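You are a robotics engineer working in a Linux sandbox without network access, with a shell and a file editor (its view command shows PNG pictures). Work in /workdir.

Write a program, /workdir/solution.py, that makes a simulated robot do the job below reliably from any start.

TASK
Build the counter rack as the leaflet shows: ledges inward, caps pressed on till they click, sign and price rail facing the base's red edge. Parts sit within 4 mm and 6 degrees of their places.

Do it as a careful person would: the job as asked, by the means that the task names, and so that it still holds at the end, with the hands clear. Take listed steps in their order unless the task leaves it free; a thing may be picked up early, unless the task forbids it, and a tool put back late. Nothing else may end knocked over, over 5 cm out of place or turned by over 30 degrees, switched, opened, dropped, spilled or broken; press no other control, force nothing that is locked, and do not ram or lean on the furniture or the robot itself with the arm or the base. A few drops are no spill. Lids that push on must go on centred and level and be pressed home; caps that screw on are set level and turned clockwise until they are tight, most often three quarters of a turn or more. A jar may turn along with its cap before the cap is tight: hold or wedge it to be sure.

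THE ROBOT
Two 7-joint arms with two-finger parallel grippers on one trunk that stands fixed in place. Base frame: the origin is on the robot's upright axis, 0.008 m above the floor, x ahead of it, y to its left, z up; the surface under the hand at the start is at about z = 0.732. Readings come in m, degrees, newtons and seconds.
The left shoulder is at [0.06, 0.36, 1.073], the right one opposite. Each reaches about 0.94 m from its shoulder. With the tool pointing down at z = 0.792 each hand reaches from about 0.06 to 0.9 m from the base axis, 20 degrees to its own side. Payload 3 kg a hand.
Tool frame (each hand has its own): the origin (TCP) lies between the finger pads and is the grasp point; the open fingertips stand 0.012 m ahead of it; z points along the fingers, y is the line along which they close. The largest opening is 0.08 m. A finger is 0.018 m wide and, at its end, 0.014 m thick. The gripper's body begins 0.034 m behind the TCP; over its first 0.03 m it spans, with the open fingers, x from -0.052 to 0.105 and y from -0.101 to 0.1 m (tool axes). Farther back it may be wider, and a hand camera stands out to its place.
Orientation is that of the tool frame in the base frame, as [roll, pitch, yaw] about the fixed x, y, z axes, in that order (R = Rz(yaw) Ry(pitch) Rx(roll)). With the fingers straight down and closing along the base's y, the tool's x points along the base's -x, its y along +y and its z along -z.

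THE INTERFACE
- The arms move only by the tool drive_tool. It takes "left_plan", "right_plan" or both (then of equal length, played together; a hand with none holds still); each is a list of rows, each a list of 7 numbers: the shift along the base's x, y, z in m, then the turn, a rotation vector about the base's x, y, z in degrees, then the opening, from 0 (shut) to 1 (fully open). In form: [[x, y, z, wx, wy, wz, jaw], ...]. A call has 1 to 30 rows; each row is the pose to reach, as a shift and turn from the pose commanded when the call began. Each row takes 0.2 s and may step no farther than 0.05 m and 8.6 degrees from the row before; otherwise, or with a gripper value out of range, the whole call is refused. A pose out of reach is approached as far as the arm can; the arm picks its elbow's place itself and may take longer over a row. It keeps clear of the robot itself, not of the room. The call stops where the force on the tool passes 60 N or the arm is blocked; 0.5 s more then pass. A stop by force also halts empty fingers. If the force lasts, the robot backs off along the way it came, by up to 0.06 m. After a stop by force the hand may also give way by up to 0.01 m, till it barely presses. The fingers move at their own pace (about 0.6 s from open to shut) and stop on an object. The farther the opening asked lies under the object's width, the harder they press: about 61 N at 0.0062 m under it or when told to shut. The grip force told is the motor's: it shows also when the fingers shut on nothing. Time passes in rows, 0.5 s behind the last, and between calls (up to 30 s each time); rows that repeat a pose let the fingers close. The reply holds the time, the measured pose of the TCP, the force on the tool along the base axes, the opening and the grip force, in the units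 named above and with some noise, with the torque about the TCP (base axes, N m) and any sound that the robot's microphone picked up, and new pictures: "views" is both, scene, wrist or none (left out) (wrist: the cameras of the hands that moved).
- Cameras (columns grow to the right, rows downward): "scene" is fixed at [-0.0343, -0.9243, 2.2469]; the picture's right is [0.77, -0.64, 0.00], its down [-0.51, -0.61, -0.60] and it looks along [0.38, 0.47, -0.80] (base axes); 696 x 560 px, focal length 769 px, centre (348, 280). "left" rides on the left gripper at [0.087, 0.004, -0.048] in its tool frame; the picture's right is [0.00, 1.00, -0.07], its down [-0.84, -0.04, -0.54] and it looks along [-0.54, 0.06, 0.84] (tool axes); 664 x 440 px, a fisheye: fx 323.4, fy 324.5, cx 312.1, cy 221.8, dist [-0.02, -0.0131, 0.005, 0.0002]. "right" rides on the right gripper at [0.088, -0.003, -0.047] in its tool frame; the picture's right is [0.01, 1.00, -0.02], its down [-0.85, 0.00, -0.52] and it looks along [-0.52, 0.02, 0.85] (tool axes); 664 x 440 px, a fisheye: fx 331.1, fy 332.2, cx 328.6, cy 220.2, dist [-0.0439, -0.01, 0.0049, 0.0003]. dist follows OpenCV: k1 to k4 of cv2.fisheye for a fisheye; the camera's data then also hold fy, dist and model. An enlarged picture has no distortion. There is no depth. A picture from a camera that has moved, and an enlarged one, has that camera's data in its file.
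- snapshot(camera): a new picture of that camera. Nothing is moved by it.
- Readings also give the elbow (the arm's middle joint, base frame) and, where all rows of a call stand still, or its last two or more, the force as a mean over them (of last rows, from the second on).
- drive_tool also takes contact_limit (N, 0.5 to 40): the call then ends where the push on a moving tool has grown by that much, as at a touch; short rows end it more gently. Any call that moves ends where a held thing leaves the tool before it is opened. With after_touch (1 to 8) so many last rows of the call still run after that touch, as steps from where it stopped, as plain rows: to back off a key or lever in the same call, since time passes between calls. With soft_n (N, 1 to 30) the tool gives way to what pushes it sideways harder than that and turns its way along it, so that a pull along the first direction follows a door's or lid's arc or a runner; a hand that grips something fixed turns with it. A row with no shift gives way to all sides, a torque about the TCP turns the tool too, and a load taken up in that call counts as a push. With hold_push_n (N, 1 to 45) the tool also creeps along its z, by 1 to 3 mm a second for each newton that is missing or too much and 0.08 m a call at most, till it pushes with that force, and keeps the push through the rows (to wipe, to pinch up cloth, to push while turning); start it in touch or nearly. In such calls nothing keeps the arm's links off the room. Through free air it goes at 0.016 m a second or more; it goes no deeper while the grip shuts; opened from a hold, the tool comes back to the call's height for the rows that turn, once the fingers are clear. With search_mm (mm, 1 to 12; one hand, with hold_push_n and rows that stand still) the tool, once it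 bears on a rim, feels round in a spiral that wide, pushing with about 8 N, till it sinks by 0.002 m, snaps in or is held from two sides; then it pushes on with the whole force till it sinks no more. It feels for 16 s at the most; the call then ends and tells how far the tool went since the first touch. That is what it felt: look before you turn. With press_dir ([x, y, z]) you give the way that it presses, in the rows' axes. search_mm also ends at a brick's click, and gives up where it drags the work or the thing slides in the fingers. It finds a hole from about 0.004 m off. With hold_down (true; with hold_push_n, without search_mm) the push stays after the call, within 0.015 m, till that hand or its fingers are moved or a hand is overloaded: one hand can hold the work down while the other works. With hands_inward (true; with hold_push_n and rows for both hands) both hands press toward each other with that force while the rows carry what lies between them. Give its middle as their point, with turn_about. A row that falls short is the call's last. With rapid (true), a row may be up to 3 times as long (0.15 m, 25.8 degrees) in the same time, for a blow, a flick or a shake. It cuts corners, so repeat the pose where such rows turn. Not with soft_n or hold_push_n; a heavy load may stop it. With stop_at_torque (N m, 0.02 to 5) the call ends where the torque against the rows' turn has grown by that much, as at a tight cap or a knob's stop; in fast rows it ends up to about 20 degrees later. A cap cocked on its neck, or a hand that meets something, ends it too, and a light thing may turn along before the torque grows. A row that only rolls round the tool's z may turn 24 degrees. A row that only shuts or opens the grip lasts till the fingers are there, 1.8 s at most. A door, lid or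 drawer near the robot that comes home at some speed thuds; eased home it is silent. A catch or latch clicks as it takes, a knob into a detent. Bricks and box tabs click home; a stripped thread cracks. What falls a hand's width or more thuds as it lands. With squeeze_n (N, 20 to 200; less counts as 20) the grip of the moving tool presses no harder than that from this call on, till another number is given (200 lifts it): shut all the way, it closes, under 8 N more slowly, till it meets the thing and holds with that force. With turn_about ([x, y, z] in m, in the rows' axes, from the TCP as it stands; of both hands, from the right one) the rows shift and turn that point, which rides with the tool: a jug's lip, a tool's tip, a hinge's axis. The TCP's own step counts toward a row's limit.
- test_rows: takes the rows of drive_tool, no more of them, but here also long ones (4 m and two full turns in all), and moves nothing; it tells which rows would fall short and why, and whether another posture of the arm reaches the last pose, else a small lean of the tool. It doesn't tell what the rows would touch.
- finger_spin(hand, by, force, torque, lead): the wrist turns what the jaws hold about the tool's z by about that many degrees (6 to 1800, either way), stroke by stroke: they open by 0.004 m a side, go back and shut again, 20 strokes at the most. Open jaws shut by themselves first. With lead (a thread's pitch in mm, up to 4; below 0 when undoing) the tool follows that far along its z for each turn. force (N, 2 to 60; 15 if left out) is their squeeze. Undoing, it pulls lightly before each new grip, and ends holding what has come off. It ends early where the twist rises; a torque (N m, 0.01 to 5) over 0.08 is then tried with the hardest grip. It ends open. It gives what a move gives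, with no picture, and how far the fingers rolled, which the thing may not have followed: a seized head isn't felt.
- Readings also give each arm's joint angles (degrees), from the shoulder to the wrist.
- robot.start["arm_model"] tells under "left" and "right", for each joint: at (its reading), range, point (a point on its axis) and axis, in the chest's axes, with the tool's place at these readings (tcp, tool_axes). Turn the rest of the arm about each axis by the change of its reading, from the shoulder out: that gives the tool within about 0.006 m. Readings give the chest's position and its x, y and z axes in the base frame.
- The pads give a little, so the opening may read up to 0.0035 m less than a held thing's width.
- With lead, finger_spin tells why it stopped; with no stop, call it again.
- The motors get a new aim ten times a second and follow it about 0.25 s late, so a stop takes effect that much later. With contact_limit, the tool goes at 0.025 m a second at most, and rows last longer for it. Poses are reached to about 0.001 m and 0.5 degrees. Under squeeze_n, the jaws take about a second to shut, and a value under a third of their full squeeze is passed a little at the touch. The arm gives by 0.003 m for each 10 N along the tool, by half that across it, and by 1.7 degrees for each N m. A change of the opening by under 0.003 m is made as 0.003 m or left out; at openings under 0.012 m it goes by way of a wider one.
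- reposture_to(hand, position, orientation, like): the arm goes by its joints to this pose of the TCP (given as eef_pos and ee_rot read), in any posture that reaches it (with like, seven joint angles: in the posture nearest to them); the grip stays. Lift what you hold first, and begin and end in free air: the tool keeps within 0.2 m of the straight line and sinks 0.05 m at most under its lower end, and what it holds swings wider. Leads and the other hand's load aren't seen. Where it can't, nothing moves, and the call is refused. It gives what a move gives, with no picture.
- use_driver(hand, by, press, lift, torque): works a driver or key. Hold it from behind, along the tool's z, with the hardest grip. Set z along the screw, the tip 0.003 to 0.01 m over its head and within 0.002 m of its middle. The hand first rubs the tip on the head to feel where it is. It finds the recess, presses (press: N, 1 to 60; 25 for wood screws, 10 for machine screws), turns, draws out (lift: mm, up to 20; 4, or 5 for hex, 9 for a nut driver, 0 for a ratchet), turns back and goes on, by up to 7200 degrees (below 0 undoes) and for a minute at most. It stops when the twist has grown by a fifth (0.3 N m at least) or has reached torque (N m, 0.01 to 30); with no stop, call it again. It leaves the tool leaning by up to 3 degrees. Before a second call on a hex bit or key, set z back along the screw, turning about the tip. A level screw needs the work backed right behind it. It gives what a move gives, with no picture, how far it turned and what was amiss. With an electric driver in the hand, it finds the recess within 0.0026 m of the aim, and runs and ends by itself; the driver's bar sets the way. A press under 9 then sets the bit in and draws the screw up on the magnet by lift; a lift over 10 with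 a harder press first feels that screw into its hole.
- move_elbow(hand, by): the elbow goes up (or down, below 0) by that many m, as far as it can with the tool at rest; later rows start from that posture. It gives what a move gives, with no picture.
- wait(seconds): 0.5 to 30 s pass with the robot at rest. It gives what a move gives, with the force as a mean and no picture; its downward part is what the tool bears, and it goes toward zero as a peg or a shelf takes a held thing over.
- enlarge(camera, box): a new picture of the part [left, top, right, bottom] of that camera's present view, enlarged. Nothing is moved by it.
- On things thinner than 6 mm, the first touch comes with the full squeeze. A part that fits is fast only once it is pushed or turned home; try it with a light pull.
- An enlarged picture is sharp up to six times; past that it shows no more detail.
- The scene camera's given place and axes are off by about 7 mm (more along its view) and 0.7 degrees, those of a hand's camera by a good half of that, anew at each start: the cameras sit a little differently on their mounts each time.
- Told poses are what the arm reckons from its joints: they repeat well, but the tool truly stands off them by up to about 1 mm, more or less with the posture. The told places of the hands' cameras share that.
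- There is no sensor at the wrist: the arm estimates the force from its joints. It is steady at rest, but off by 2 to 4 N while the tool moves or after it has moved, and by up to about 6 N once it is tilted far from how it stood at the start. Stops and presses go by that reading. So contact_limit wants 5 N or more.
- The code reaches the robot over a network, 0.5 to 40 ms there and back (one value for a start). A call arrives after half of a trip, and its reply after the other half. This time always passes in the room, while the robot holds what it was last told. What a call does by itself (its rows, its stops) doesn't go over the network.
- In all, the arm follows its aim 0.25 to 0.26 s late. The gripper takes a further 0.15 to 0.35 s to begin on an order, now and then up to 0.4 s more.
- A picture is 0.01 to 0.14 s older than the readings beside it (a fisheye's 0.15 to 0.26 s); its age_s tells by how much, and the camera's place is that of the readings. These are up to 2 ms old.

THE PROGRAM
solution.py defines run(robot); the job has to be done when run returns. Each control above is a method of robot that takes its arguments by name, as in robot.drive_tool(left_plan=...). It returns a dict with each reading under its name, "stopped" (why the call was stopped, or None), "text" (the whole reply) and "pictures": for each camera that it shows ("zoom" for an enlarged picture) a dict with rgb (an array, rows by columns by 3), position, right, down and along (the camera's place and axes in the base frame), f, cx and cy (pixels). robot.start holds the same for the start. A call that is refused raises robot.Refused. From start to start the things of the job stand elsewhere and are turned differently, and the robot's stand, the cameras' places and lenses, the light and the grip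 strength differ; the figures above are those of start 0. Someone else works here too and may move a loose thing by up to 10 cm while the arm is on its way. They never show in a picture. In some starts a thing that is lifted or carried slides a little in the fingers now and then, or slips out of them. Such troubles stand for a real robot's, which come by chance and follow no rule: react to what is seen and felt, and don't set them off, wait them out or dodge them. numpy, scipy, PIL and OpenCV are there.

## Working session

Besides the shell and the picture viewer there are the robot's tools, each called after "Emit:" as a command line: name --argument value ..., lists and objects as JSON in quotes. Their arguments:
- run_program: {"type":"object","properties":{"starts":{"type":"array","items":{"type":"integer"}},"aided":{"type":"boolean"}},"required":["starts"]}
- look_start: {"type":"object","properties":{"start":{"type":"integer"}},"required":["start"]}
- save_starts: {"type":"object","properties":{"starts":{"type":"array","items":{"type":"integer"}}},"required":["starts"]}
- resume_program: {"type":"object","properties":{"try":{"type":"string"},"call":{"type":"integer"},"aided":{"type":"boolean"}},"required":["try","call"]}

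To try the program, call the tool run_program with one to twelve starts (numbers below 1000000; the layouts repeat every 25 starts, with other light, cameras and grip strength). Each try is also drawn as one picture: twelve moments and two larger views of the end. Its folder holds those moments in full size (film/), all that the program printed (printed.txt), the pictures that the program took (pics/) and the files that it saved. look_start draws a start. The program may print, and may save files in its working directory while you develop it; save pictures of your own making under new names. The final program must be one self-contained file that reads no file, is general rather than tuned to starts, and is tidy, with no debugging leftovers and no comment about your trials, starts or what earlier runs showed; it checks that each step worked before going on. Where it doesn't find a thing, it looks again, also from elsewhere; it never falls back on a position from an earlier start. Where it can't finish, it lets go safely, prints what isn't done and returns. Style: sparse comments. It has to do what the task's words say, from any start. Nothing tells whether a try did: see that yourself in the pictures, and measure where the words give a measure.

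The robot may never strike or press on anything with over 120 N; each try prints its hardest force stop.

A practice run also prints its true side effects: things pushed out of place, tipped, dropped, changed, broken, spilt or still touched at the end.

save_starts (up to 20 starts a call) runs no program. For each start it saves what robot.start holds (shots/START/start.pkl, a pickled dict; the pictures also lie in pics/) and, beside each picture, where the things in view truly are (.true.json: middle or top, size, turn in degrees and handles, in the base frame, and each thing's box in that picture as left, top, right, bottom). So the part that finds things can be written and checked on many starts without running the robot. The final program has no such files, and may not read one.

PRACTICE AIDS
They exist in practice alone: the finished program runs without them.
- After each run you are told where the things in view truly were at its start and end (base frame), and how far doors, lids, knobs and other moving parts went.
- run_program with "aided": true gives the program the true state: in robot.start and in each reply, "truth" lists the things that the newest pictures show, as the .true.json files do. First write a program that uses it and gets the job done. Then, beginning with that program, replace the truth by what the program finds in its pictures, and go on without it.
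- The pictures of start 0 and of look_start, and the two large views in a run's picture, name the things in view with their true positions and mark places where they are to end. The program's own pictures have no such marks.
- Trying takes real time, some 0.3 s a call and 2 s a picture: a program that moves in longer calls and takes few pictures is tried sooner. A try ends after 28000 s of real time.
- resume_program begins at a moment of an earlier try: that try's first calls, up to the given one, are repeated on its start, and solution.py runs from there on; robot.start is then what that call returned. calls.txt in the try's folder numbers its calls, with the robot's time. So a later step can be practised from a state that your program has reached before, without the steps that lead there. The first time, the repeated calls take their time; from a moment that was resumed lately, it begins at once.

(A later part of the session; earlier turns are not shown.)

```bash
cd /workdir && cat src/f_rack.py src/g_cell.py
```

```text
# ---------------------------------------------------------------- the rack

SIDES = ("right", "rear", "left", "front")


class Seat:
    """A part's place in the rack. The way in is given as (outward, upward) in mm, and ends where it is let go."""

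    def __init__(self, name, kind, place, steps):
        self.name, self.kind, self.place, self.steps = name, kind, place, steps
        self.thing, self.clicked, self.tilt = None, False, 0.0

    def way(self, symmetry):
        return [self.place() @ shift(0, -out * MM, up * MM) @ symmetry for out, up in self.steps]

    def nearest(self, thing):
        return min((self.place() @ symmetry for symmetry in self.kind.symmetries), key=lambda T: apart(T, thing.pose)[1])

    def holds(self, thing):
        place = thing.moved(self.nearest(thing))
        return np.linalg.norm(thing.centre - place.centre) < 3.5 * MM and apart(thing.pose, place.pose)[1] < 6


class Rack:
    """The leaflet's steps, each a list of seats that are filled from one kind of part."""

    def __init__(self, base):
        self.base, fill = base, functools.partial
        way = [(0, 60), (0, 36), (0, 0)]
        self.posts = [Seat(f"post {k + 1}", POST, fill(base.frame, 70 * i, 115 * j, 12, 90 * k), way)
                      for k, (i, j) in enumerate(CORNERS)]
        self.steps = [self.posts]
        # Between the short sides' posts the hand gets only just deep enough to start a beam in its pockets.
        shy = np.interp(base.scale, (0.97, 1.02), (8, 11))
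        for tier, height in zip(("lower", "upper"), TIERS):
            beams = []
            for k, side in enumerate(SIDES):
                kind, out, drop = (LONG, 16, 0) if k % 2 else (SHORT, 35, shy)
                way = [(out, 150), (out, 23), (0, 23), (0, drop)] if tier == "lower" else [(0, 65), (0, 42), (0, 0)]
                beams.append(Seat(f"{tier} {side} beam", kind, fill(self.beam_place, k, height), way))
            way = [(0, up) for up in ((150, 130, 108, 18, 0) if tier == "lower" else (60, 39, 0))]
            self.steps += [beams[0::2], beams[1::2], [Seat(f"{tier} board", BOARD, fill(self.board_place, height), way)]]
        way = [(0, 45), (0, 19), (0, 0)]
        self.carriers, (self.top_board,) = self.steps[-2:]
        self.steps += [[Seat(f"cap {k + 1}", CAP, fill(self.place_on, post, 166), [(0, 45), (0, 14), (0, 0)])
                        for k, post in enumerate(self.posts)],
                       [Seat("sign", SIGN, fill(self.place_on, beams[1], 11.6, 180), way)],
                       [Seat("price rail", RAIL, fill(self.place_on, beams[3], 11.6), way)]]
        self.seats = sum(self.steps, [])
        self.sign = self.seats[-2]

    @staticmethod
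    def place_on(seat, height, yaw=0):
        return seat.thing.frame(z=height, yaw=yaw)

    def beam_place(self, k, height):
        a, b = (self.place_on(self.posts[n % 4], height + 20)[:3, 3] for n in (k, k + 1))
        return upright(*(a + b)[:2] / 2, self.base.frame(z=12 + height)[2, 3], np.degrees(np.arctan2(*(b - a)[1::-1])))

    def board_place(self, height):
        rear, front = (self.beam_place(k, height + 3) for k in (1, 3))
        return upright(*(rear + front)[:3, 3] / 2, yaw_of(rear) + wrap(yaw_of(front) - yaw_of(rear), 180) / 2)

    @property
    def things(self):
        return [self.base, *(seat.thing for seat in self.seats if seat.thing)]

    @property
    def corners(self):
        return np.concatenate([thing.corners for thing in self.things])

    def open_seats(self):
        """The empty seats of the first step that is not complete."""
        return next(filter(None, ([seat for seat in step if not seat.thing] for step in self.steps)), [])

    def bears_nothing(self, seat):
        """Whether no later step rests on the seat's part."""
        step = next(k for k, step in enumerate(self.steps) if seat in step)
        return seat.kind in (CAP, SIGN) or not any(later.thing for later in sum(self.steps[step + 1:], []))

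    def track(self, views, others, slack=3 * MM):
        """Fits the rack as one body; returns how well the views bear it out."""
        frame = self.things[:5]
        motion = fit_together(views, frame, np.array([1, 1, 0, 0, 0, 0.5]) * slack / MM, others, slack, self.base.pose)
        for thing in self.things[5:]:
            thing.pose = motion @ thing.pose
        return support(views, frame, others)

    def register(self, view, others):
        """Corrects the aim of a distant camera by the rack that it shows."""
        copies = [thing.moved(thing.pose) for thing in self.things]
        others = [other for other in others if other not in self.things] + copies[5:]
        view.pose = inv(fit_together([view], copies[:5], (0, 0, 0, 0.2, 0.2, 0), others, 3 * MM, view.pose)) @ view.pose

    def take_up_play(self, views, others):
        """Fits how the posts lean in their sockets and the top beams in their pockets."""
        for seat in self.posts:
            if seat.thing:
                fit_pose(views, seat.thing, (0, 0, 0, 0.2, 0.2, 0.4), others, 2 * MM, seat.thing.frame(z=15))
        # The board on their ledges tips the beams inward as far as the pockets allow.
        for seat in self.carriers if self.top_board.thing else []:
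            seat.thing.pose = seat.place() @ shift(z=5 * MM) @ turn(EX, -3.5) @ shift(z=-5 * MM)
            fit_pose(views, seat.thing, (0.5, 0.5, 0, 0, 0, 0.1), others, 2 * MM)


def finished_rack(base):
    rack = Rack(base)
    for seat in rack.seats:
        seat.thing = Thing(seat.kind, seat.place(), base.scale)
    return rack


# ---------------------------------------------------------------- moving about and keeping stock

# Where a hand looks (x, y to its own side, height over the bench), from how far, and its yaw and pitch.
SURVEY = ((0.72, 0.52, 0, 0.45, 0, 10), (0.80, 0.47, 0.13, 0.38, 30, 0), (0.82, 0.38, 0.13, 0.38, 0, -3),
          (0.80, 0.33, 0.13, 0.38, -35, -3), (0.70, 0.22, 0, 0.48, 0, 20), (0.74, -0.02, 0, 0.45, -20, 3),
          (0.62, 0.10, 0, 0.34, -90, 25), (0.60, 0.22, 0, 0.36, -170, 25), (0.66, 0.32, 0, 0.42, -90, 0),
          (0.62, 0.34, 0, 0.36, 70, 15))
STOCK = ((POST, 4, 12), (LONG, 4, 0), (SHORT, 4, 0), (BOARD, 2, 0), (CAP, 4, 0), (RAIL, 1, 18), (SIGN, 1, 18))
IN_REACH = (0.43, -0.85), (1.02, 0.75)
CLEAR = 0.55


def clearness(kind):
    """The support from which a loose thing of this kind counts as seen."""
    return 0.72 if kind in (POST, LONG, SHORT, CAP) else CLEAR


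class Cell:
    """The two arms, and what is known of the things on the bench."""

    def __init__(self, robot):
        self.robot, self.arms = robot, [Arm(robot, hand) for hand in HANDS]
        self.bench, self.scale = Bench(0.74, [(-1, 0, 0)]), 1.0
        self.stock, self.rack, self.palette = [], None, None
        self.sweeps = itertools.cycle(((0, 0), (-0.02, 12), (0.01, -12)))

    @property
    def things(self):
        return [thing for thing in self.stock if not thing.lost]

    @property
    def lost(self):
        return [thing for thing in self.stock if thing.lost]

    @property
    def loose(self):
        return [thing for thing in self.besides(*self.rack.things, *(arm.held for arm in self.arms)) if thing.kind.tint]

    def besides(self, *things):
        return [thing for thing in self.things if thing not in things]

    def other(self, arm):
        return self.arms[arm is self.arms[0]]

    def nearer_arm(self, point):
        return min(self.arms, key=lambda arm: np.linalg.norm(arm.shoulder - point) - bool(arm.held))

    def room(self, *without, parts=()):
        return Room([*self.besides(*without, *(arm.held for arm in self.arms)), *parts], self.bench)

    def follow(self, arm, goal, parts=()):
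        distance, angle = apart(arm.aim, arm.pose)
        if distance > 2 * MM or angle > 1:
            arm.aim = arm.pose
        way = self.room(parts=[*parts, *self.other(arm).parts]).route(arm, arm.aim, goal)
        if way is None:
            raise Trouble(f"the {arm.hand} arm has no clear way")
        for corner in way:
            arm.swing(corner)

    def travel(self, arm, goal):
        other = self.other(arm)
        if other.jaw and not other.stands_at(other.lookout):
            self.park(other)
        self.follow(arm, goal)

    def park(self, arm):
        home = tool_pose((0.38, arm.side * 0.55, 1.1))
        if not arm.stands_at(home):
            self.follow(arm, home)

    def is_free(self, room, arm, tool):
        return min(room.finger_gap(tool, 0.08), room.arm_gap(arm, tool)) >= AMPLE

    def watch(self, arm, points):
        """Pictures of the points on the rack, from the hand itself and from the other one, which looks from aside."""
        other = self.other(arm)
        if not other.stands_at(other.lookout):
            target, room = self.rack.base.frame(z=160)[:3, 3], self.room(parts=arm.parts)
            poses = [other.viewpoint(target, distance, -other.side * yaw, pitch)
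                     for yaw in (45, 55, 65, 75) for pitch in (-25, -15, -5) for distance in (0.52, 0.58)]
            other.lookout = next((T for T in poses if other.strain(T) < 0.6 and self.is_free(room, other, T)), poses[-1])
            self.follow(other, other.lookout)
            other.open_wide()
        return self.look_together(arm, points)

    def look_together(self, arm, points):
        arm.rest_for()
        other = self.other(arm)
        other.read(arm.reply)
        near, far = arm.look(points), other.look(points)
        near.blockers, far.blockers = other.parts, arm.parts
        return [near, far]

    def glance(self, arm, points=None):
        arm.rest_for()
        return arm.look(points)

    def inspect(self, points, count, distance, parts=()):
        """Pictures of the points from several sides."""
        target, room, views = (points.min(0) + points.max(0)) / 2, self.room(parts=parts), []
        arm = self.nearer_arm(target)
        self.park(self.other(arm))
        poses = np.array([arm.viewpoint(target, distance * far, yaw, pitch)
                          for far in (1, 1.25, 1.6) for yaw in range(0, 360, 20) for pitch in (-15, 0, 15)])
        eyes = (poses @ arm.camera)[:, :3, 3] - target
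        strain = arm.strain(poses)
        cost = np.where(strain < 0.7, strain / 3 + np.linalg.norm(eyes, axis=1) / distance - unit(eyes)[:, 2], np.inf)
        while len(views) < count:
            spins = arm.posture(poses).spin - arm.posture(arm.aim).spin
            k = np.argmin(cost + np.abs(spins) / 250 + 2 * np.linalg.norm((poses - arm.aim)[:, :3, 3], axis=1))
            if cost[k] == np.inf:
                raise Trouble("there is no free place to look from")
            cost[k] = np.inf
            if self.is_free(room, arm, poses[k]):
                self.follow(arm, poses[k], parts)
                arm.open_wide()
                views.append(self.glance(arm, points))
                views[-1].blockers = [arm.held.moved(arm.held.pose)] if arm.held else []
                cost += 3 * ramp(unit(eyes) @ unit(eyes[k]), 0.78, 1)
        return views

    def sweep(self):
        """Pictures of the whole bench, from other places each time."""
        views, (back, turned) = [], next(self.sweeps)
        for arm in self.arms:
            self.park(self.other(arm))
            for x, y, z, distance, yaw, pitch in SURVEY:
                target = np.array([x + back, arm.side * y, self.bench.level + z])
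                goal = arm.viewpoint(target, distance, arm.side * yaw + turned, pitch)
                if arm.strain(goal) < 1 and self.is_free(self.room(), arm, goal):
                    self.follow(arm, goal)
                    arm.open_wide()
                    views.append(self.glance(arm))
        return views

    def survey(self):
        views, calibration = self.sweep(), Calibration(self.bench.level)
        calibration.improve(views, Chart(*IN_REACH, 1.4 * MM), 24, 1.5 * MM)
        chart = Chart(*IN_REACH, 2 * MM)
        bases = locate(chart, views, BASE, 0.98, calibration.level, least=0.2)
        if not bases:
            raise Trouble("the base is not in sight")
        base = bases[0]
        size_up(views, base, calibration.level)
        boards = locate(chart, views, BOARD, base.scale, calibration.level, 2, bases)
        calibration.improve(views, Chart(*IN_REACH, 0.8 * MM), 5, 0.2 * MM, bases + boards)
        for arm in self.arms:
            arm.tune(*calibration.errors(arm.hand))
        size_up(views, base, calibration.level)
        level, self.scale, self.rack = calibration.level, base.scale, Rack(base)
        self.stock = [base, *find_leaflet(views, base)]
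        for kind, count, height in STOCK:
            found = locate(chart, views, kind, self.scale, level + height * MM * self.scale, count, self.things)
            if not found:
                raise Trouble(f"no {kind.name} is in sight")
            self.stock += found
            for _ in range(count - len(found)):
                self.stock.append(found[0].moved(found[0].pose))
                self.stock[-1].lost = True
            if kind is POST:
                middle = np.mean([post.pose[:2, 3] for post in found], axis=0)
                self.stock.append(Thing(POST_STAND, upright(*middle, level, yaw_of(found[0].pose)), self.scale))
            if height:
                self.stock += [Thing(POST_CUP if kind is POST else SIGN_STAND, t.pose, self.scale) for t in found]
        for thing in self.loose:
            thing.lost = support(best_views(views, thing, self.things), [thing], self.things) < clearness(thing.kind)
        self.bench = find_bench(views, level, self.loose)
        posts = [thing for thing in self.loose if thing.kind is POST]
        close = self.inspect(np.concatenate([post.corners for post in posts]), 2, 0.3)
        for post in posts * 2:
            self.confirm(close, post)
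        self.palette = Palette(views, self.things, self.bench)

    def confirm(self, views, thing):
        """Refits a loose thing, also which way round it stands; False if the views don't show it there or close by."""
        others = self.besides(thing)
        guesses = [thing.turned(EZ, yaw) for yaw in {POST: QUARTERS, LONG: (0, 180), SHORT: (0, 180)}.get(thing.kind, [0])]
        worth, best = best_fit(views, guesses, (2, 2, 0, 0, 0, 2), others, 3 * MM)
        if worth < 0.8:
            jogged = [guess.moved(shift(x * MM, y * MM) @ guess.pose) for guess in guesses
                      for x, y in itertools.product(range(-14, 15, 7), repeat=2)]
            new_worth, new = best_fit(views, jogged, others=others, slack=5 * MM)
            print('   jogged',round(worth,2),round(new_worth,2),(new.pose-thing.pose)[:2,3]*1e3)
            if new_worth > max(worth + 0.1, 0.78) and not any(overlap(new, twin) for twin in others if twin.kind is new.kind):
                worth, best = new_worth, new
        print('   confirm',thing.kind.name,round(worth,2),(best.pose-thing.pose)[:2,3]*1e3,round(apart(thing.pose,best.pose)[1],2))
        if worth < clearness(thing.kind):
            return False
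        thing.pose = best.pose
        return True

    def shows(self, views, thing):
        """Whether the views would show enough of the thing to judge it."""
        points = thing.world(thing.kind.skin[::len(thing.kind.skin) // 40])
        shares = [in_sight(view, points, self.besides(thing), -0.5 * MM).mean() for view in views]
        return sum(share for share in shares if share > 0.4) > 1.2

    def search(self, thing):
        """Looks for a lost thing where it was last, then all over the bench, and checks on the things round it."""
        spot = np.append(thing.centre[:2], self.bench.level + 0.07)
        views = self.inspect(spot + box(0.17, 0.17, 0.07), 4, 0.34)
        if not self.recognise(views, thing, Chart(spot - 0.3, spot + 0.3, 3 * MM)):
            views += self.sweep()
            if not self.recognise(views, thing, Chart(*IN_REACH, 4 * MM)):
                raise Trouble(f"a {thing.kind.name} is nowhere to be seen")
        for other in self.loose:
            if other is not thing and self.shows(views, other):
                other.lost = not self.confirm(best_views(views, other, self.things), other)

    def recognise(self, views, thing, chart):
        """Finds the thing in the views and makes sure of it from close by, which adds to the views."""
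        riders = self.rack.things if thing is self.rack.base else [thing]
        known = self.besides(*riders)
        seats = [seat for seat in self.rack.open_seats() if seat.kind is thing.kind]
        hints = [thing.pose, thing.taken_from, *(seat.place() for seat in seats)]
        worth, seen = hunt(Haze(self.palette, chart, views, thing.kind, known), views, thing, known, hints)
        if worth < 0.35:
            return False
        parts = [rider.moved(seen.pose @ inv(thing.pose) @ rider.pose) for rider in riders]
        points = np.concatenate([seen.corners + offset for offset in box(0.012, 0.012, 0.0)])
        close = self.inspect(points, 3, 0.19 + seen.radius / 2, parts)
        chart = Chart(points.min(0) - 0.06, points.max(0) + 0.06, 2 * MM)
        haze = Haze(self.palette, chart, close + best_views(views, seen, known, 3), thing.kind, known)
        views += close
        worth, seen = hunt(haze, views, thing, known, [seen.pose, *hints])
        if worth < (CLEAR + clearness(thing.kind)) / 2:
            return False
        if thing is self.rack.base:
            seen.pose = upright(*seen.pose[:2, 3], self.bench.level, yaw_of(seen.pose))
        motion, thing.lost = seen.pose @ inv(thing.pose), False
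        for rider in riders:
            rider.pose = motion @ rider.pose
        for seat in seats:
            if seat.kind is not CAP and seat.holds(thing):
                seat.thing, thing.pose = thing, seat.nearest(thing)
        return True

    def check_seat(self, views, seat):
        """Whether the views show the seat's part sitting in it."""
        thing, others = seat.thing, self.besides(seat.thing)
        leans = (-4, 0, 4) if thing.kind in (SIGN, RAIL) else [0]
        guesses = [thing.moved(thing.frame(z=13) @ turn(EX, lean) @ inv(thing.frame(z=13)) @ thing.pose) for lean in leans]
        worth, seen = best_fit(views, guesses, (2, 2, 2, 1.5, 1.5, 1.5), others)
        D=inv(seat.nearest(seen))@seen.pose;print('   seated',seat.name,round(worth,2),D[:3,3]*1e3,np.degrees(rotvec(D[:3,:3])),faces_right(views, seen, others),"tilt %.1f"%tilt_of(seen.pose))
        seat.tilt = tilt_of(seen.pose)
        return worth >= CLEAR and seat.holds(seen) and faces_right(views, seen, others)

    def check_rack(self, count):
        """Looks the rack over, refits it and gives up the parts that don't sit in their seats."""
        views = self.inspect(self.rack.corners, count, 0.3)
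        before=self.rack.base.pose
        worth = self.rack.track(views, self.things, 8 * MM)
        print('   rack',round(worth,2),(self.rack.base.pose-before)[:2,3]*1e3,round(apart(self.rack.base.pose,before)[1],2))
        if worth < CLEAR:
            self.rack.base.lost = True
            raise Trouble("the rack is not where it was")
        self.rack.take_up_play(views, self.things)
        for seat in self.rack.seats[::-1]:
            if seat.thing and not seat.clicked and self.shows(views, seat.thing) and not self.check_seat(views, seat):
                if self.rack.bears_nothing(seat):
                    seat.thing.lost, seat.thing = True, None
                    raise Trouble(f"the {seat.name} does not sit right")
```

```bash
cd /workdir && cat src/h_handle.py
```

```text
# ---------------------------------------------------------------- handling

class Fitter(Cell):
    """Takes, passes, sets down and mounts parts."""

    def __init__(self, robot):
        super().__init__(robot)
        self.reserved, self.planned = [], []

    def source(self, arm, thing, grasps, room=None):
        tools = [[hover(thing, grasp, by) for by in (0.04, 0)] for grasp in grasps]
        return Station(room or self.room(), arm, grasps, tools)

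    def targets(self, arm, grasps, seats, leeway=0.0):
        room, barred = self.room(), [undercuts(seats[0].kind, grasp) for grasp in grasps]
        for seat, symmetry in itertools.product(seats, seats[0].kind.symmetries):
            target = Station(room, arm, grasps, carrying(grasps, seat.way(symmetry)), leeway)
            target.effort[np.flatnonzero(barred)] = np.inf
            yield target, seat, symmetry

    def seize(self, arm, thing, grasp, skewed=False):
        """Shuts the fingers on the thing, after a last look at it."""
        expected = thing.pose
        with arm.attempt(hover(thing, grasp, 0)):
            self.travel(arm, hover(thing, grasp, 0.04))
            if not self.confirm([self.glance(arm, thing.corners)], thing):
                thing.lost = True
                raise Trouble(f"a {thing.kind.name} is not where it was")
            if np.any(np.greater(apart(thing.pose, expected), (6 * MM, 6))):
                raise Trouble(f"a {thing.kind.name} stands otherwise than it seemed")
            roomy = self.room().finger_gap(hover(thing, grasp, 2 * MM), opening(grasp.width, True)) > 2.9 * MM
            arm.jaw = opening(grasp.width, roomy)
            arm.go(hover(thing, grasp, 0.024))
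            arm.trim(0.7 * MM)
            if arm.reaches(hover(thing, grasp, 0), 5 * MM):
                arm.set_jaw(0.0)
                print('   width %.1f %.1f'%(arm.width*1e3,grasp.width*1e3))
                if max(MM, 0 if skewed else 0.6 * grasp.width - 3 * MM) < arm.width < grasp.width + 4.5 * MM:
                    return
                arm.set_jaw(opening(max(grasp.width, arm.width)))
            thing.lost = True
            arm.go(hover(thing, grasp, 0.04))
            raise Trouble(f"the fingers missed a {thing.kind.name}")

    def take(self, arm, thing, grasp):
        print('take',thing.kind.name,arm.hand,thing.centre,round(tilt_of(thing.pose)),grasp.tool[:3,3]*1e3,grasp.tool[:3,2])
        self.seize(arm, thing, grasp)
        thing.taken_from = thing.pose
        lift = (hover(thing, grasp, 0.035) - hover(thing, grasp, 0))[:3, 3]
        arm.take_hold(thing, grasp)
        # A leaning grip swings the thing's foot aside, and its stand with it: bring both back first.
        swung = (thing.pose - thing.taken_from)[:3, 3] * (1, 1, 0)
        if np.linalg.norm(swung) > 3 * MM:
            arm.go(pose(at=-swung) @ arm.aim, step=5 * MM)
        arm.go(pose(at=lift) @ arm.aim, step=8 * MM)
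        if tilt_of(thing.taken_from) > 8:
            self.check_grip(arm, [self.glance(arm, thing.corners)], rolled=True)

    def tug(self, thing):
        """Pinches a thing that no hand can take squarely, and draws it a little way toward open bench."""
        arm, grasps, room = self.nearer_arm(thing.centre), skewed_grasps(thing), self.room(thing)
        source, toward = self.source(arm, thing, grasps), arm.shoulder + 0.62 * EX - thing.centre
        for move in sorted((0.05 * turn(EZ, yaw)[:3, 0] for yaw in range(0, 360, 15)), key=lambda move: -move @ toward):
            way = filled_in([raised(thing.pose, 2 * MM), pose(at=move + 2 * MM * EZ) @ thing.pose], 4 * MM)
            gaps = [room.gap(thing.moved(T)) for T in way]
            if min(gaps) < min(gaps[0] - 0.5 * MM, 2 * MM) or self.bench.margin(thing.centre + move) < 0.02:
                continue
            _, grasp = best_grasp(source, Station(room, arm, grasps, carrying(grasps, way[[0, -1]])))
            if grasp:
                print('tug',thing.kind.name,move,grasp.cost)
                self.seize(arm, thing, grasp, skewed=True)
                thing.pose, thing.lost = pose(at=move) @ thing.pose, True
                arm.reaches(pose(at=move + MM * EZ) @ arm.aim)
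                arm.let_go()
                arm.go(raised(arm.aim, 0.04), step=0.012)
                return True
        return False

    def check_grip(self, arm, views, rolled=False):
        """Measures how the thing sits between the fingers; True if it has slid."""
        thing, tool, others = arm.held, arm.pose, self.besides(arm.held)
        play, corners = 0.4 * len(views) ** 2, thing.corners
        worth, best = best_fit(views, [thing.moved(thing.pose)], (play, 0.25, play, 0.25, play, 0.25), others, 2.5 * MM, tool)
        each=[support([view], [best], others) for view in views]
        if min(each) < 0.8:
            guesses = [thing.moved(tool @ shift(x * MM, 0, z * MM) @ turn(EY, pitch) @ arm.grip)
                       for x, z, pitch in itertools.product((-6, 0, 6), (0, 5), range(-15, 16, 5))]
            if rolled:
                guesses += [thing.turned(thing.kind.length, roll) for roll in range(-60, 61, 15)]
            play = 3 if rolled else 0.25
            slid_worth, slid = best_fit(views, guesses, (4, play, 4, 2 * play, 4, play), others, 4 * MM, tool)
            if slid_worth > worth + 0.1:
                print('   slid',round(worth,2),round(slid_worth,2))
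                worth, best = slid_worth, slid
        D=inv(tool)@best.pose@inv(arm.grip);print('   grip %.2f'%worth,np.array(each),D[:3,3]*1e3,np.degrees(rotvec(D[:3,:3])))
        if worth > CLEAR:
            arm.grip, thing.pose = inv(tool) @ best.pose, best.pose
        return np.abs(thing.corners - corners).max() > 2 * MM

    def line_up(self, arm):
        """Measures the rack against the hand, and returns the pictures."""
        near, far = self.watch(arm, np.vstack([self.rack.corners, arm.held.corners]))
        before=self.rack.base.pose;aim=far.pose
        worth = self.rack.track([near], self.things, 2.5 * MM)
        self.rack.register(far, self.things)
        print('   track %.2f %.2f'%(worth,support([far],self.rack.things[:5],self.things)),(self.rack.base.pose-before)[:2,3]*1e3,round(apart(self.rack.base.pose,before)[1],2),round(apart(aim,far.pose)[1],2))
        if max(worth, support([far], self.rack.things[:5], self.things)) < CLEAR:
            raise Trouble("the rack has moved")
        self.rack.take_up_play([near, far], self.things)
        return [near, far]

    def advance(self, arm, seat, symmetry, k, passed):
        """Lines the held thing up and brings it along one leg of the seat's way."""
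        beside, between = (k == n and seat.steps[1][0] > 0 for n in (1, 2))
        for nudge in (0, 1.5, -1.5) if beside else (0, 0):
            views = self.line_up(arm)
            if not between and self.check_grip(arm, views) and beside:
                # Down here the posts hide too much of a beam to tell how it has slid.
                arm.go(passed[0])
                self.check_grip(arm, self.line_up(arm))
            (tools,) = carrying([arm.hold], seat.way(shift(x=nudge * MM) @ symmetry))
            if not best_grasp(Station(self.room(), arm, [arm.hold], [tools], (1.5 + abs(nudge) + between) * MM))[1]:
                raise Trouble(f"the {seat.name} has shifted in the fingers")
            arm.go(tools[k])
            arm.trim(0.4 * MM if beside else 0.6 * MM)
            passed[k:], force = [tools[k]], arm.force
            arrived = arm.reaches(tools[k + 1]) or print('   touch',k,nudge,arm.force,(arm.pose-tools[k+1])[:3,3]*1e3) or arm.reaches(tools[k + 1])
            D=inv(seat.way(symmetry)[k+1])@arm.held.pose;print('   leg',k,D[:3,3]*1e3,np.degrees(rotvec(D[:3,:3])),arm.force)
            if arrived and not (beside and np.linalg.norm((arm.force - force)[:2]) > 7):
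                arm.grip = arm.grip @ shift(x=-nudge * MM)
                return
            arm.go(tools[k], step=0.012)
        raise Trouble(f"the {seat.name} does not go in")

    def press_home(self, arm):
        """Presses down, harder and harder, till a click is heard."""
        top = arm.aim
        while not arm.heard_click and arm.force[2] < 48 and (top - arm.pose)[2, 3] < 5 * MM and apart(top, arm.aim)[0] < 0.04:
            if arm.drive([raised(arm.aim, -2.5 * MM)]):
                break
        print('   pressed',arm.heard_click,arm.force,(top-arm.pose)[2,3]*1e3)
        arm.go(top, step=6 * MM)
        return arm.heard_click

    def press_with_tips(self, arm, cap):
        tool = pose(arm.aim[:3, :3], cap.frame(z=16)[:3, 3]) @ shift(z=-12 * MM)
        arm.set_jaw(0.0)
        arm.go(raised(tool, 0.012))
        arm.reaches(tool, 2 * MM)
        self.press_home(arm)
        arm.go(raised(tool, 0.04))
        arm.open_wide()

    def mount(self, arm, seat, symmetry):
        thing, passed = arm.held, []
        print('mount',seat.name,arm.hand)
        (tools,) = carrying([arm.hold], seat.way(symmetry))
        with arm.attempt(tools[-1]):
            self.travel(arm, tools[0])
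            arm.heard = ""
            try:
                for k in range(len(tools) - 1):
                    self.advance(arm, seat, symmetry, k, passed)
                if thing.kind is CAP:
                    self.press_home(arm)
                arm.let_go()
                seat.thing, thing.pose = thing, seat.place() @ symmetry
            finally:
                arm.go(*passed[::-1], step=0.012)
        if thing.kind is CAP and not arm.heard_click:
            self.press_with_tips(arm, thing)
        seat.clicked = arm.heard_click
        near, far = self.watch(arm, self.rack.corners)
        self.rack.register(far, self.things)
        if not self.check_seat([near, far], seat):
            raise Trouble(f"the {seat.name} may not sit right")

    def straighten(self, seat):
        """Pushes a sign that has tipped forward on its beam back with one finger, and lets it settle slowly."""
        grasps, room = square_grasps(seat.kind, self.scale), self.room(seat.thing)
        way = [seat.place() @ shift(0, y * MM, z * MM) for y, z in ((0, 45), (0, 0), (13.5, 0), (5.5, 0))]
        _, grasp, arm = min(((*best_grasp(Station(room, arm, grasps, carrying(grasps, way), MM)), arm)
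                             for arm in self.arms), key=first)
        if not grasp:
            raise Trouble(f"no hand reaches the {seat.name}")
        ((above, around, pushed, eased),) = carrying([grasp], way)
        print('straighten',arm.hand,grasp.tool[:3,3]*1e3)
        with arm.attempt(eased):
            arm.jaw = grasp.width + 16 * MM
            self.travel(arm, above)
            arm.trim()
            if arm.reaches(around):
                arm.reaches(pushed, MM)
                arm.go(eased, step=0.3 * MM)
            arm.go(around, above, step=6 * MM)

    def meeting_spots(self):
        """Points in the air over the bench for passing things, each with a cost."""
        base, spots = self.rack.base, []
        for x, y, z in itertools.product((0.56, 0.64), (-0.24, -0.12, 0, 0.12, 0.24), (0.2, 0.33)):
            spot = np.array([x, y, self.bench.level + z])
            over_rack = np.all(np.abs(base.local(spot)[:2]) < (0.14, 0.19))
            if self.bench.margin(spot) > 0.05 and (z > 0.3 or not over_rack):
                spots.append((spot, over_rack + z))
        return spots

    def plan_passing(self, giver, hold, seats):
        """Cost, the other hand's grasp and where they can meet; a grasp that can mount the thing comes first."""
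        taker = self.other(giver)
        grasps = square_grasps(seats[0].kind, self.scale)
        meeting = Meeting(self.meeting_spots(), giver, hold, taker, grasps)
        cost, grasp = min((best_grasp(target, meeting) for target, _, _ in self.targets(taker, grasps, seats)), key=first)
        if not grasp:
            cost, grasp = best_grasp(meeting)
            cost += 10
        return cost, grasp, meeting

    def pass_over(self, giver, seats):
        """Passes the held thing to the other hand; False if the hands have no way to meet."""
        taker, thing, room = self.other(giver), giver.held, self.room()
        _, grasp, meeting = self.plan_passing(giver, giver.hold, seats)
        for _, place in meeting.ranked(grasp) if grasp else []:
            tools = place @ inv(giver.grip), place @ grasp.tool
            if (room.arm_gap(giver, tools[0]) >= AMPLE and room.arm_gap(taker, tools[1]) >= AMPLE
                    and Room(giver.limbs(tools[0])).hand_gap(taker, tools[1]) >= AMPLE
                    and Room(taker.limbs(tools[1])).hand_gap(giver, tools[0]) >= AMPLE):
                break
        else:
            return False
        print('pass',place[:3,3],tools[0][:3,2],tools[1][:3,2],grasp.tool[:3,3]*1e3)
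        self.park(taker)
        self.follow(giver, tools[0])
        taker.jaw = opening(grasp.width, True)
        self.follow(taker, tools[1] @ shift(z=-0.05))
        self.check_grip(giver, self.look_together(giver, thing.corners), rolled=True)
        tool = thing.pose @ grasp.tool
        taker.go(tool @ shift(z=-0.03))
        taker.trim()
        if taker.reaches(tool):
            taker.set_jaw(0.0)
        print('   width %.1f %.1f'%(taker.width*1e3,grasp.width*1e3),taker.force)
        leaver = taker
        if not taker.jaw and abs(taker.width - grasp.width) < 3 * MM:
            taker.take_hold(thing, grasp)
            leaver = giver
        leaver.let_go()
        leaver.go(leaver.aim @ shift(z=-0.05), step=0.012)
        self.park(leaver)
        if leaver is taker:
            raise Trouble(f"the other hand missed the {thing.kind.name}")
        return True

    def free_places(self, thing, attitude, clearance):
        """Poses for the thing on bare bench, those close to other things and to the thing itself first."""
        chart = Chart(*IN_REACH, 2 * MM)
        free = np.ones(chart.shape, np.uint8)
        for points in [*self.reserved, *(other.corners for other in self.besides(thing))]:
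            cv2.fillConvexPoly(free, cv2.convexHull(np.int32(chart.pixel(points).round())), 0)
        space = ndimage.distance_transform_edt(np.pad(free, 1))[1:-1, 1:-1] * chart.step
        space = np.float32(np.minimum(space, self.bench.margin(chart.xy)))
        spots, places, costs = chart.xy[::4, ::4], [], []
        spots = spots[space[::4, ::4] >= min(clearance, space[::4, ::4].max())]
        for yaw in range(0, 360, 15):
            T = turn(EZ, yaw) @ pose(attitude)
            outline = thing.moved(T).world(np.vstack([thing.kind.skin[::25], thing.kind.corners]))
            gaps = sample(space, chart.pixel(spots[:, None] + outline[:, :2]))
            cost = 6 * gaps.mean(1) + np.linalg.norm(spots - thing.pose[:2, 3], axis=1) + 3e-4 * apart(T, thing.pose)[1]
            cost += 0.5 * ramp(self.bench.margin(spots), 0.09, 0.02) ** 2
            places += [pose(T[:3, :3], (*spot, self.bench.level - outline[:, 2].min())) for spot in spots[gaps.min(1) > clearance]]
            costs += list(cost[gaps.min(1) > clearance])
        return np.reshape(places, (-1, 4, 4))[np.argsort(costs)]

    def handy_places(self, arm, thing, hold, attitude, clearances=(0.021,)):
        """The free places where the hand can set the thing down, and take it again once the rack stands."""
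        room = self.room(thing, parts=self.planned)
        for clearance in clearances:
            places = self.free_places(thing, attitude, clearance)
            tools = np.stack([raised(places, 0.04), places], axis=1) @ inv(hold.grip)
            reach = np.linalg.norm(places[:, :2, 3] - arm.shoulder[:2], axis=1)
            easy = np.flatnonzero((reach < 0.77) & (arm.strain(tools[:, 1]) < 0.9))
            if len(easy):
                bare = Station(Room([], self.bench), arm, [hold], tools[easy[:1]], 2 * MM).crowding(0)
                for k in sorted(easy[::len(easy) // 3000 + 1], key=lambda k: reach[k] > 0.7) if bare < np.inf else []:
                    if best_grasp(Station(room, arm, [hold], tools[[k]], 2 * MM * (bare > 0)))[0] < hold.cost + bare + 3:
                        yield places[k]

    def set_down(self, arm, place):
        thing = arm.held
        print('set down',thing.kind.name,place[:2,3],round(tilt_of(place)))
        with arm.attempt(place @ inv(arm.grip)):
            self.travel(arm, raised(place, 0.04) @ inv(arm.grip))
        self.check_grip(arm, [self.glance(arm, thing.corners)])
        arm.reaches(raised(place, 6 * MM) @ inv(arm.grip), 5 * MM)
        arm.reaches(raised(place, -0.5 * MM) @ inv(arm.grip), 2 * MM)
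        arm.let_go()
        arm.go(raised(arm.aim, 0.04), step=0.012)
        thing.pose = place
        if not self.confirm([self.glance(arm, thing.corners)], thing):
            thing.lost = True
            raise Trouble(f"a {thing.kind.name} did not stay as it was set down")
```

```bash
cd /workdir && cat src/j_job.py; cat dev/lib.py | head -120
```

```text
# ---------------------------------------------------------------- the job

PATIENCE = 50


def footprint(points):
    return cv2.convexHull(np.float32(points[:, :2] / MM))


def cross(a, b):
    return cv2.intersectConvexConvex(a, b)[0] > 0


class Job(Fitter):
    def __init__(self, robot):
        super().__init__(robot)
        self.sited, self.doubtful, self.cleared = False, False, set()

    @property
    def dear(self):
        """The cost from which a change of grip is better than going straight to the seat."""
        return 9 + MISSED * sum(len(arm.misses) for arm in self.arms)

    def strays(self):
        """The loose things that have tumbled or lie on the rack, the topmost first."""
        base = footprint(self.rack.base.corners)
        found = [thing for thing in self.loose if tilt_of(thing.pose) > 8 or cross(footprint(thing.corners), base)]
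        return sorted(found, key=lambda thing: -thing.centre[2])

    def covers_others(self, thing):
        return any(cross(footprint(thing.corners), footprint(other.corners))
                   for other in [self.rack.base, *self.loose] if other is not thing)

    def places_aside(self, arm, thing, hold):
        for rest in sorted(thing.kind.resting_poses(), key=lambda T: -T[2, :3] @ thing.pose[2, :3])[:3]:
            yield from self.handy_places(arm, thing, hold, rest[:3, :3])

    def set_down_somewhere(self, arm, places):
        """Sets the held thing down at the first of the places that it has a way to; False if there is none."""
        room, tried = self.room(), []
        for place in places:
            if all(np.any(np.greater(apart(place, other), (0.03, 20))) for other in tried):
                if room.route(arm, arm.aim, raised(place, 0.04) @ inv(arm.grip)):
                    self.set_down(arm, place)
                    return True
                tried.append(place)
            if len(tried) > 12:
                break
        return False

    def take_away(self, thing):
        """Takes a thing that is in the way, if a hand can and has room to put it aside."""
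        for arm in self.arms[::1 if thing.kind in (BOARD, RAIL, SIGN) else -1]:
            _, grasp = best_grasp(self.source(arm, thing, all_grasps(thing)))
            if grasp and next(self.places_aside(arm, thing, grasp), None) is not None:
                self.take(arm, thing, grasp)
                self.cleared.add(thing)
                return True
        return False

    def remoteness(self, centre):
        """What it costs the hands to build the rack there."""
        return sum((max(0, np.linalg.norm((centre - arm.shoulder)[:2]) - easy) / 0.02) ** 2
                   for arm, easy in zip(self.arms, (0.72, 0.685)))

    def plan_site(self):
        """Where to slide the base so that both hands reach it: its poses on the way and the ground it covers."""
        base, best = self.rack.base, (np.inf,)
        outline = base.world(box(0.103, 0.148, 0.0))
        others = [(thing.kind, footprint(thing.corners)) for thing in self.besides(*self.rack.things)]
        for x, y, bent in itertools.product(np.arange(0.56, 0.75, 0.005), np.arange(-0.12, 0.15, 0.005), (0, 1)):
            move = np.append((x, y) - base.pose[:2, 3], 0)
            cost = self.remoteness(base.pose[:3, 3] + move) + np.linalg.norm(move) + 2 * abs(move[1]) + 0.1 * bent
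            if cost < best[0] and self.bench.margin(outline + move).min() > 0:
                moves = [0 * move, move * (1, 1 - bent, 1), move]
                ground = [np.vstack([base.corners + a, outline + b]) for a, b in zip(moves, moves[1:])]
                cost += sum({LONG: 1, SHORT: 1, CAP: 0.7, BOARD: 3}.get(kind, np.inf) for kind, hull in others
                            if any(cross(hull, footprint(points)) for points in ground))
                if cost < best[0]:
                    best = cost, [pose(at=m) @ base.pose for m in moves], ground
        if best[0] == np.inf:
            raise Trouble("the base can't be brought within reach")
        return best[1:]

    def slide_base(self, way):
        base, room = self.rack.base, self.room(*self.rack.things)
        for arm in self.arms:
            grasps = [grasp for grasp in grasps_for(BASE, self.scale) if arm.side * base.pose[1, :3] @ grasp.tool[:3, 3] > 0]
            _, grasp = best_grasp(self.source(arm, base, grasps), Station(room, arm, grasps, carrying(grasps, way)))
            if grasp:
                self.seize(arm, base, grasp)
        stops = [raised(way[0], 4 * MM), *(raised(T, 4 * MM) for T in way[1:]), way[-1]]
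        moves = filled_in([way[0], *stops], 7 * MM) @ inv(way[0])
        holders = [arm for arm in self.arms if not arm.jaw]
        base.lost = True
        if not holders or drive_arms(self.robot, {arm: moves @ arm.aim for arm in holders}):
            raise Trouble("the base does not slide")
        base.lost = False
        for thing in self.rack.things:
            thing.pose = moves[-1] @ thing.pose
        for arm in holders:
            arm.let_go()
            arm.go(raised(arm.aim, 0.04))
            arm.lookout = None
        self.check_rack(2)

    def prepare_site(self):
        """Clears the base's way and the space round it, and then slides it within reach of both hands."""
        base = self.rack.base
        way, ground = self.plan_site()
        self.planned = finished_rack(base.moved(way[-1])).things[:-2]
        self.reserved = [self.planned[0].world(box(0.11, 0.17, 0.0)), *ground]
        print('base',base.pose[:2,3],[T[:2,3] for T in way[1:]],round(self.remoteness(way[-1][:3,3]),1))
        for thing in self.strays() + sorted(self.loose, key=lambda thing: (-thing.radius, thing.centre[1])):
            in_way = any(cross(footprint(thing.corners), footprint(points)) for points in ground)
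            if (in_way or self.shut_in(thing)) and self.take_away(thing):
                return
            if in_way:
                raise Trouble(f"a {thing.kind.name} can't be cleared out of the base's way")
        self.slide_base(way)
        self.sited, self.reserved = apart(base.pose, way[-1])[0] < 0.012, self.reserved[:1]

    def shut_in(self, thing):
        """Whether the finished rack would stand too close to the thing to take it."""
        if np.linalg.norm(thing.centre - self.planned[0].centre) > 0.35 or thing.kind is POST:
            return False
        arm, grasps = self.nearer_arm(thing.centre), all_grasps(thing)
        built_in = [self.rack.base, *(post for post in self.things if post.kind is POST)]
        free, hemmed = (best_grasp(self.source(arm, thing, grasps, self.room(*built_in, parts=parts)))[0]
                        for parts in ([], self.planned))
        return hemmed > free + (20 if thing in self.cleared else 2.5)

    def fetch(self, seats):
        """Takes the next part, after any that has strayed or is about to be shut in."""
        kind = seats[0].kind
        due = [thing for thing in self.loose if thing.kind is kind]
        if kind is POST and any(self.shut_in(thing) and self.take_away(thing) for thing in self.loose):
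            return
        for thing in self.strays():
            if thing in due and (plan := self.choose([thing], seats)):
                break
            if self.covers_others(thing) and self.take_away(thing):
                return
        else:
            plan = self.choose(due, seats)
        if plan:
            arm, thing, grasp, seats = plan
            self.take(arm, thing, grasp)
            self.deliver(arm, seats)
        elif not any(self.tug(thing) for thing in due):
            for thing in due:
                thing.lost = True
            raise Trouble(f"no hand can take a {kind.name}")

    def choose(self, things, seats):
        """Which part to take, and how: arm, thing, grasp and the seats that it is meant for."""
        plans, grasps = {}, all_grasps(things[0]) if len(things) == 1 else grasps_for(seats[0].kind, self.scale)
        for arm in self.arms:
            sources = [self.source(arm, thing, grasps) for thing in things]
            for target, seat, _ in self.targets(arm, grasps, seats):
                for i, source in enumerate(sources):
                    cost, grasp = best_grasp(target, source)
                    if cost < plans.get((i, seats.index(seat)), [np.inf])[0]:
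                        plans[i, seats.index(seat)] = cost, arm, things[i], grasp, [seat]
        costs = [[plans.get((i, j), [99])[0] for j in range(len(seats))] for i in range(len(things))]
        print('   costs',np.round(costs,1).tolist())
        chosen = [plans[pair] for pair in zip(*linear_sum_assignment(costs)) if pair in plans and plans[pair][0] < self.dear]
        if chosen:
            return min(chosen, key=lambda plan: np.linalg.norm(plan[2].centre - plan[1].shoulder))[1:]
        plans = [(*self.plan_detour(arm, thing, seats), seats) for arm in self.arms for thing in things]
        cost, *plan = min(plans, key=first)
        return plan if cost < np.inf else None

    def plan_detour(self, arm, thing, seats):
        """Cost and way to take a thing that has to change its grip before it can be mounted."""
        best = np.inf, arm, thing, None
        source = self.source(arm, thing, all_grasps(thing))
        for _ in range(25):
            cost, grasp = best_grasp(source)
            if cost >= best[0]:
                break
            cost += 0 if from_above(grasp) else min(self.plan_passing(arm, grasp, seats)[0], 30)
            best = min(best, (cost, arm, thing, grasp), key=first)
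            source.shun(hover(thing, grasp, 0), np.inf)
        return best

    def deliver(self, arm, seats):
        """Mounts the held thing, or changes the grip on it, or puts it aside if it isn't due."""
        thing = arm.held
        if self.sited and seats and thing.kind is seats[0].kind:
            cost, seat, symmetry = min(((best_grasp(target)[0], seat, symmetry) for target, seat, symmetry
                                        in self.targets(arm, [arm.hold], seats, 1.2 * MM)), key=first)
            if cost < np.inf and arm.balks < 2:
                return self.mount(arm, seat, symmetry)
            if from_above(arm.hold) and self.set_down_somewhere(arm, self.places_to_regrip(arm, seats)):
                return
            if self.pass_over(arm, seats):
                return
        if not self.set_down_somewhere(arm, self.places_aside(arm, thing, arm.hold)):
            raise Trouble(f"there is no room to put a {thing.kind.name} down")

    def places_to_regrip(self, arm, seats):
        """Places to stand the held thing on, from which a hand can take it straight to a seat."""
        thing, grasps = arm.held, grasps_for(arm.held.kind, self.scale)
        targets = [target for taker in self.arms for target, _, _ in self.targets(taker, grasps, seats)]
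        targets, tried = [target for target in targets if best_grasp(target)[1]], []
        for place in self.handy_places(arm, thing, arm.hold, np.eye(3), (0.06, 0.035, 0.021)):
            if all(np.any(np.greater(apart(place, other), (0.03, 40))) for other in tried):
                tried.append(place)
                stood = thing.moved(place)
                sources = {taker: self.source(taker, stood, grasps, self.room(parts=[stood])) for taker in self.arms}
                if any(best_grasp(target, sources[target.arm])[0] < min(best_grasp(target)[0] + 2, self.dear - 0.5)
                       for target in targets):
                    yield place

    def step(self):
        """Does what the state of the work calls for next."""
        holder = next((arm for arm in self.arms if arm.held), None)
        for arm in self.arms:
            if not arm.held and not arm.jaw:
                arm.let_go()
        if not self.palette:
            self.survey()
        elif self.lost:
            self.search(max(self.lost, key=lambda thing: thing.radius))
        elif self.doubtful:
            self.check_rack(4 if self.rack.things[1:] else 2)
            self.doubtful = False
            if self.sited and not self.rack.things[1:]:
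                self.sited = apart(self.rack.base.pose, self.planned[0].pose)[0] < 0.015
        elif holder:
            self.deliver(holder, self.rack.open_seats())
        elif not self.sited:
            self.prepare_site()
        else:
            self.fetch(self.rack.open_seats())

    def build(self):
        """Works till the rack is complete and looked over, or till it makes no more headway."""
        headway, patience = 0, PATIENCE
        while patience > 0:
            patience -= 1
            try:
                if not self.palette or self.rack.open_seats() or self.lost:
                    self.step()
                else:
                    self.check_rack(4)
                    if self.rack.sign.tilt < 5:
                        return True
                    self.straighten(self.rack.sign)
            except Exception as trouble:
                print(f"Setback: {trouble}")
                if not isinstance(trouble,Trouble): print(__import__('traceback').format_exc()[-900:])
                self.doubtful, patience = bool(self.palette), patience - 2
            if self.rack and len(self.rack.things) + self.sited > headway:
                headway, patience = len(self.rack.things) + self.sited, PATIENCE
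                for arm in self.arms:
                    arm.misses.clear()
        return False

    def withdraw(self):
        for arm in sorted(self.arms, key=lambda arm: not arm.held):
            try:
                if arm.held:
                    self.deliver(arm, [])
                elif not arm.jaw:
                    arm.let_go()
                self.park(arm)
            except (Trouble, self.robot.Refused) as trouble:
                print(f"Setback: {trouble}")


def run(robot):
    job = Job(robot)
    done = job.build()
    job.withdraw()
    if done:
        print("The rack is built.")
    elif job.rack:
        print("Not done:", ", ".join(seat.name for seat in job.rack.seats if not seat.thing) or "the last check")
    else:
        print("Not done: the whole rack, as its parts were not found")
import sys,pickle,time,glob
for f in sorted(glob.glob('src/*.py'))+['dev/restore.py']: exec(compile(open(f).read(),f,'exec'))
np.set_printoptions(precision=2,suppress=True,linewidth=170,legacy='1.25')
_m=open('dev/meas.py').read()
exec(_m[_m.index('def overlay'):_m.index('def measure')]+_m[_m.index('def data'):])
class Fake:
    Refused=RuntimeError
    def __init__(s,n=0): s.start=pickle.load(open(f'shots/{n}/start.pkl','rb'))
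def job_at(run,i,palette=False):
    L=Log(run);j=restore(Job(Fake()),L,i,palette)
    for a,(p,w) in zip(j.arms,L.L[i]['arms']): a.offsets=np.zeros(7);a.told=a.aim=p;a.width=w
    return j,L
```

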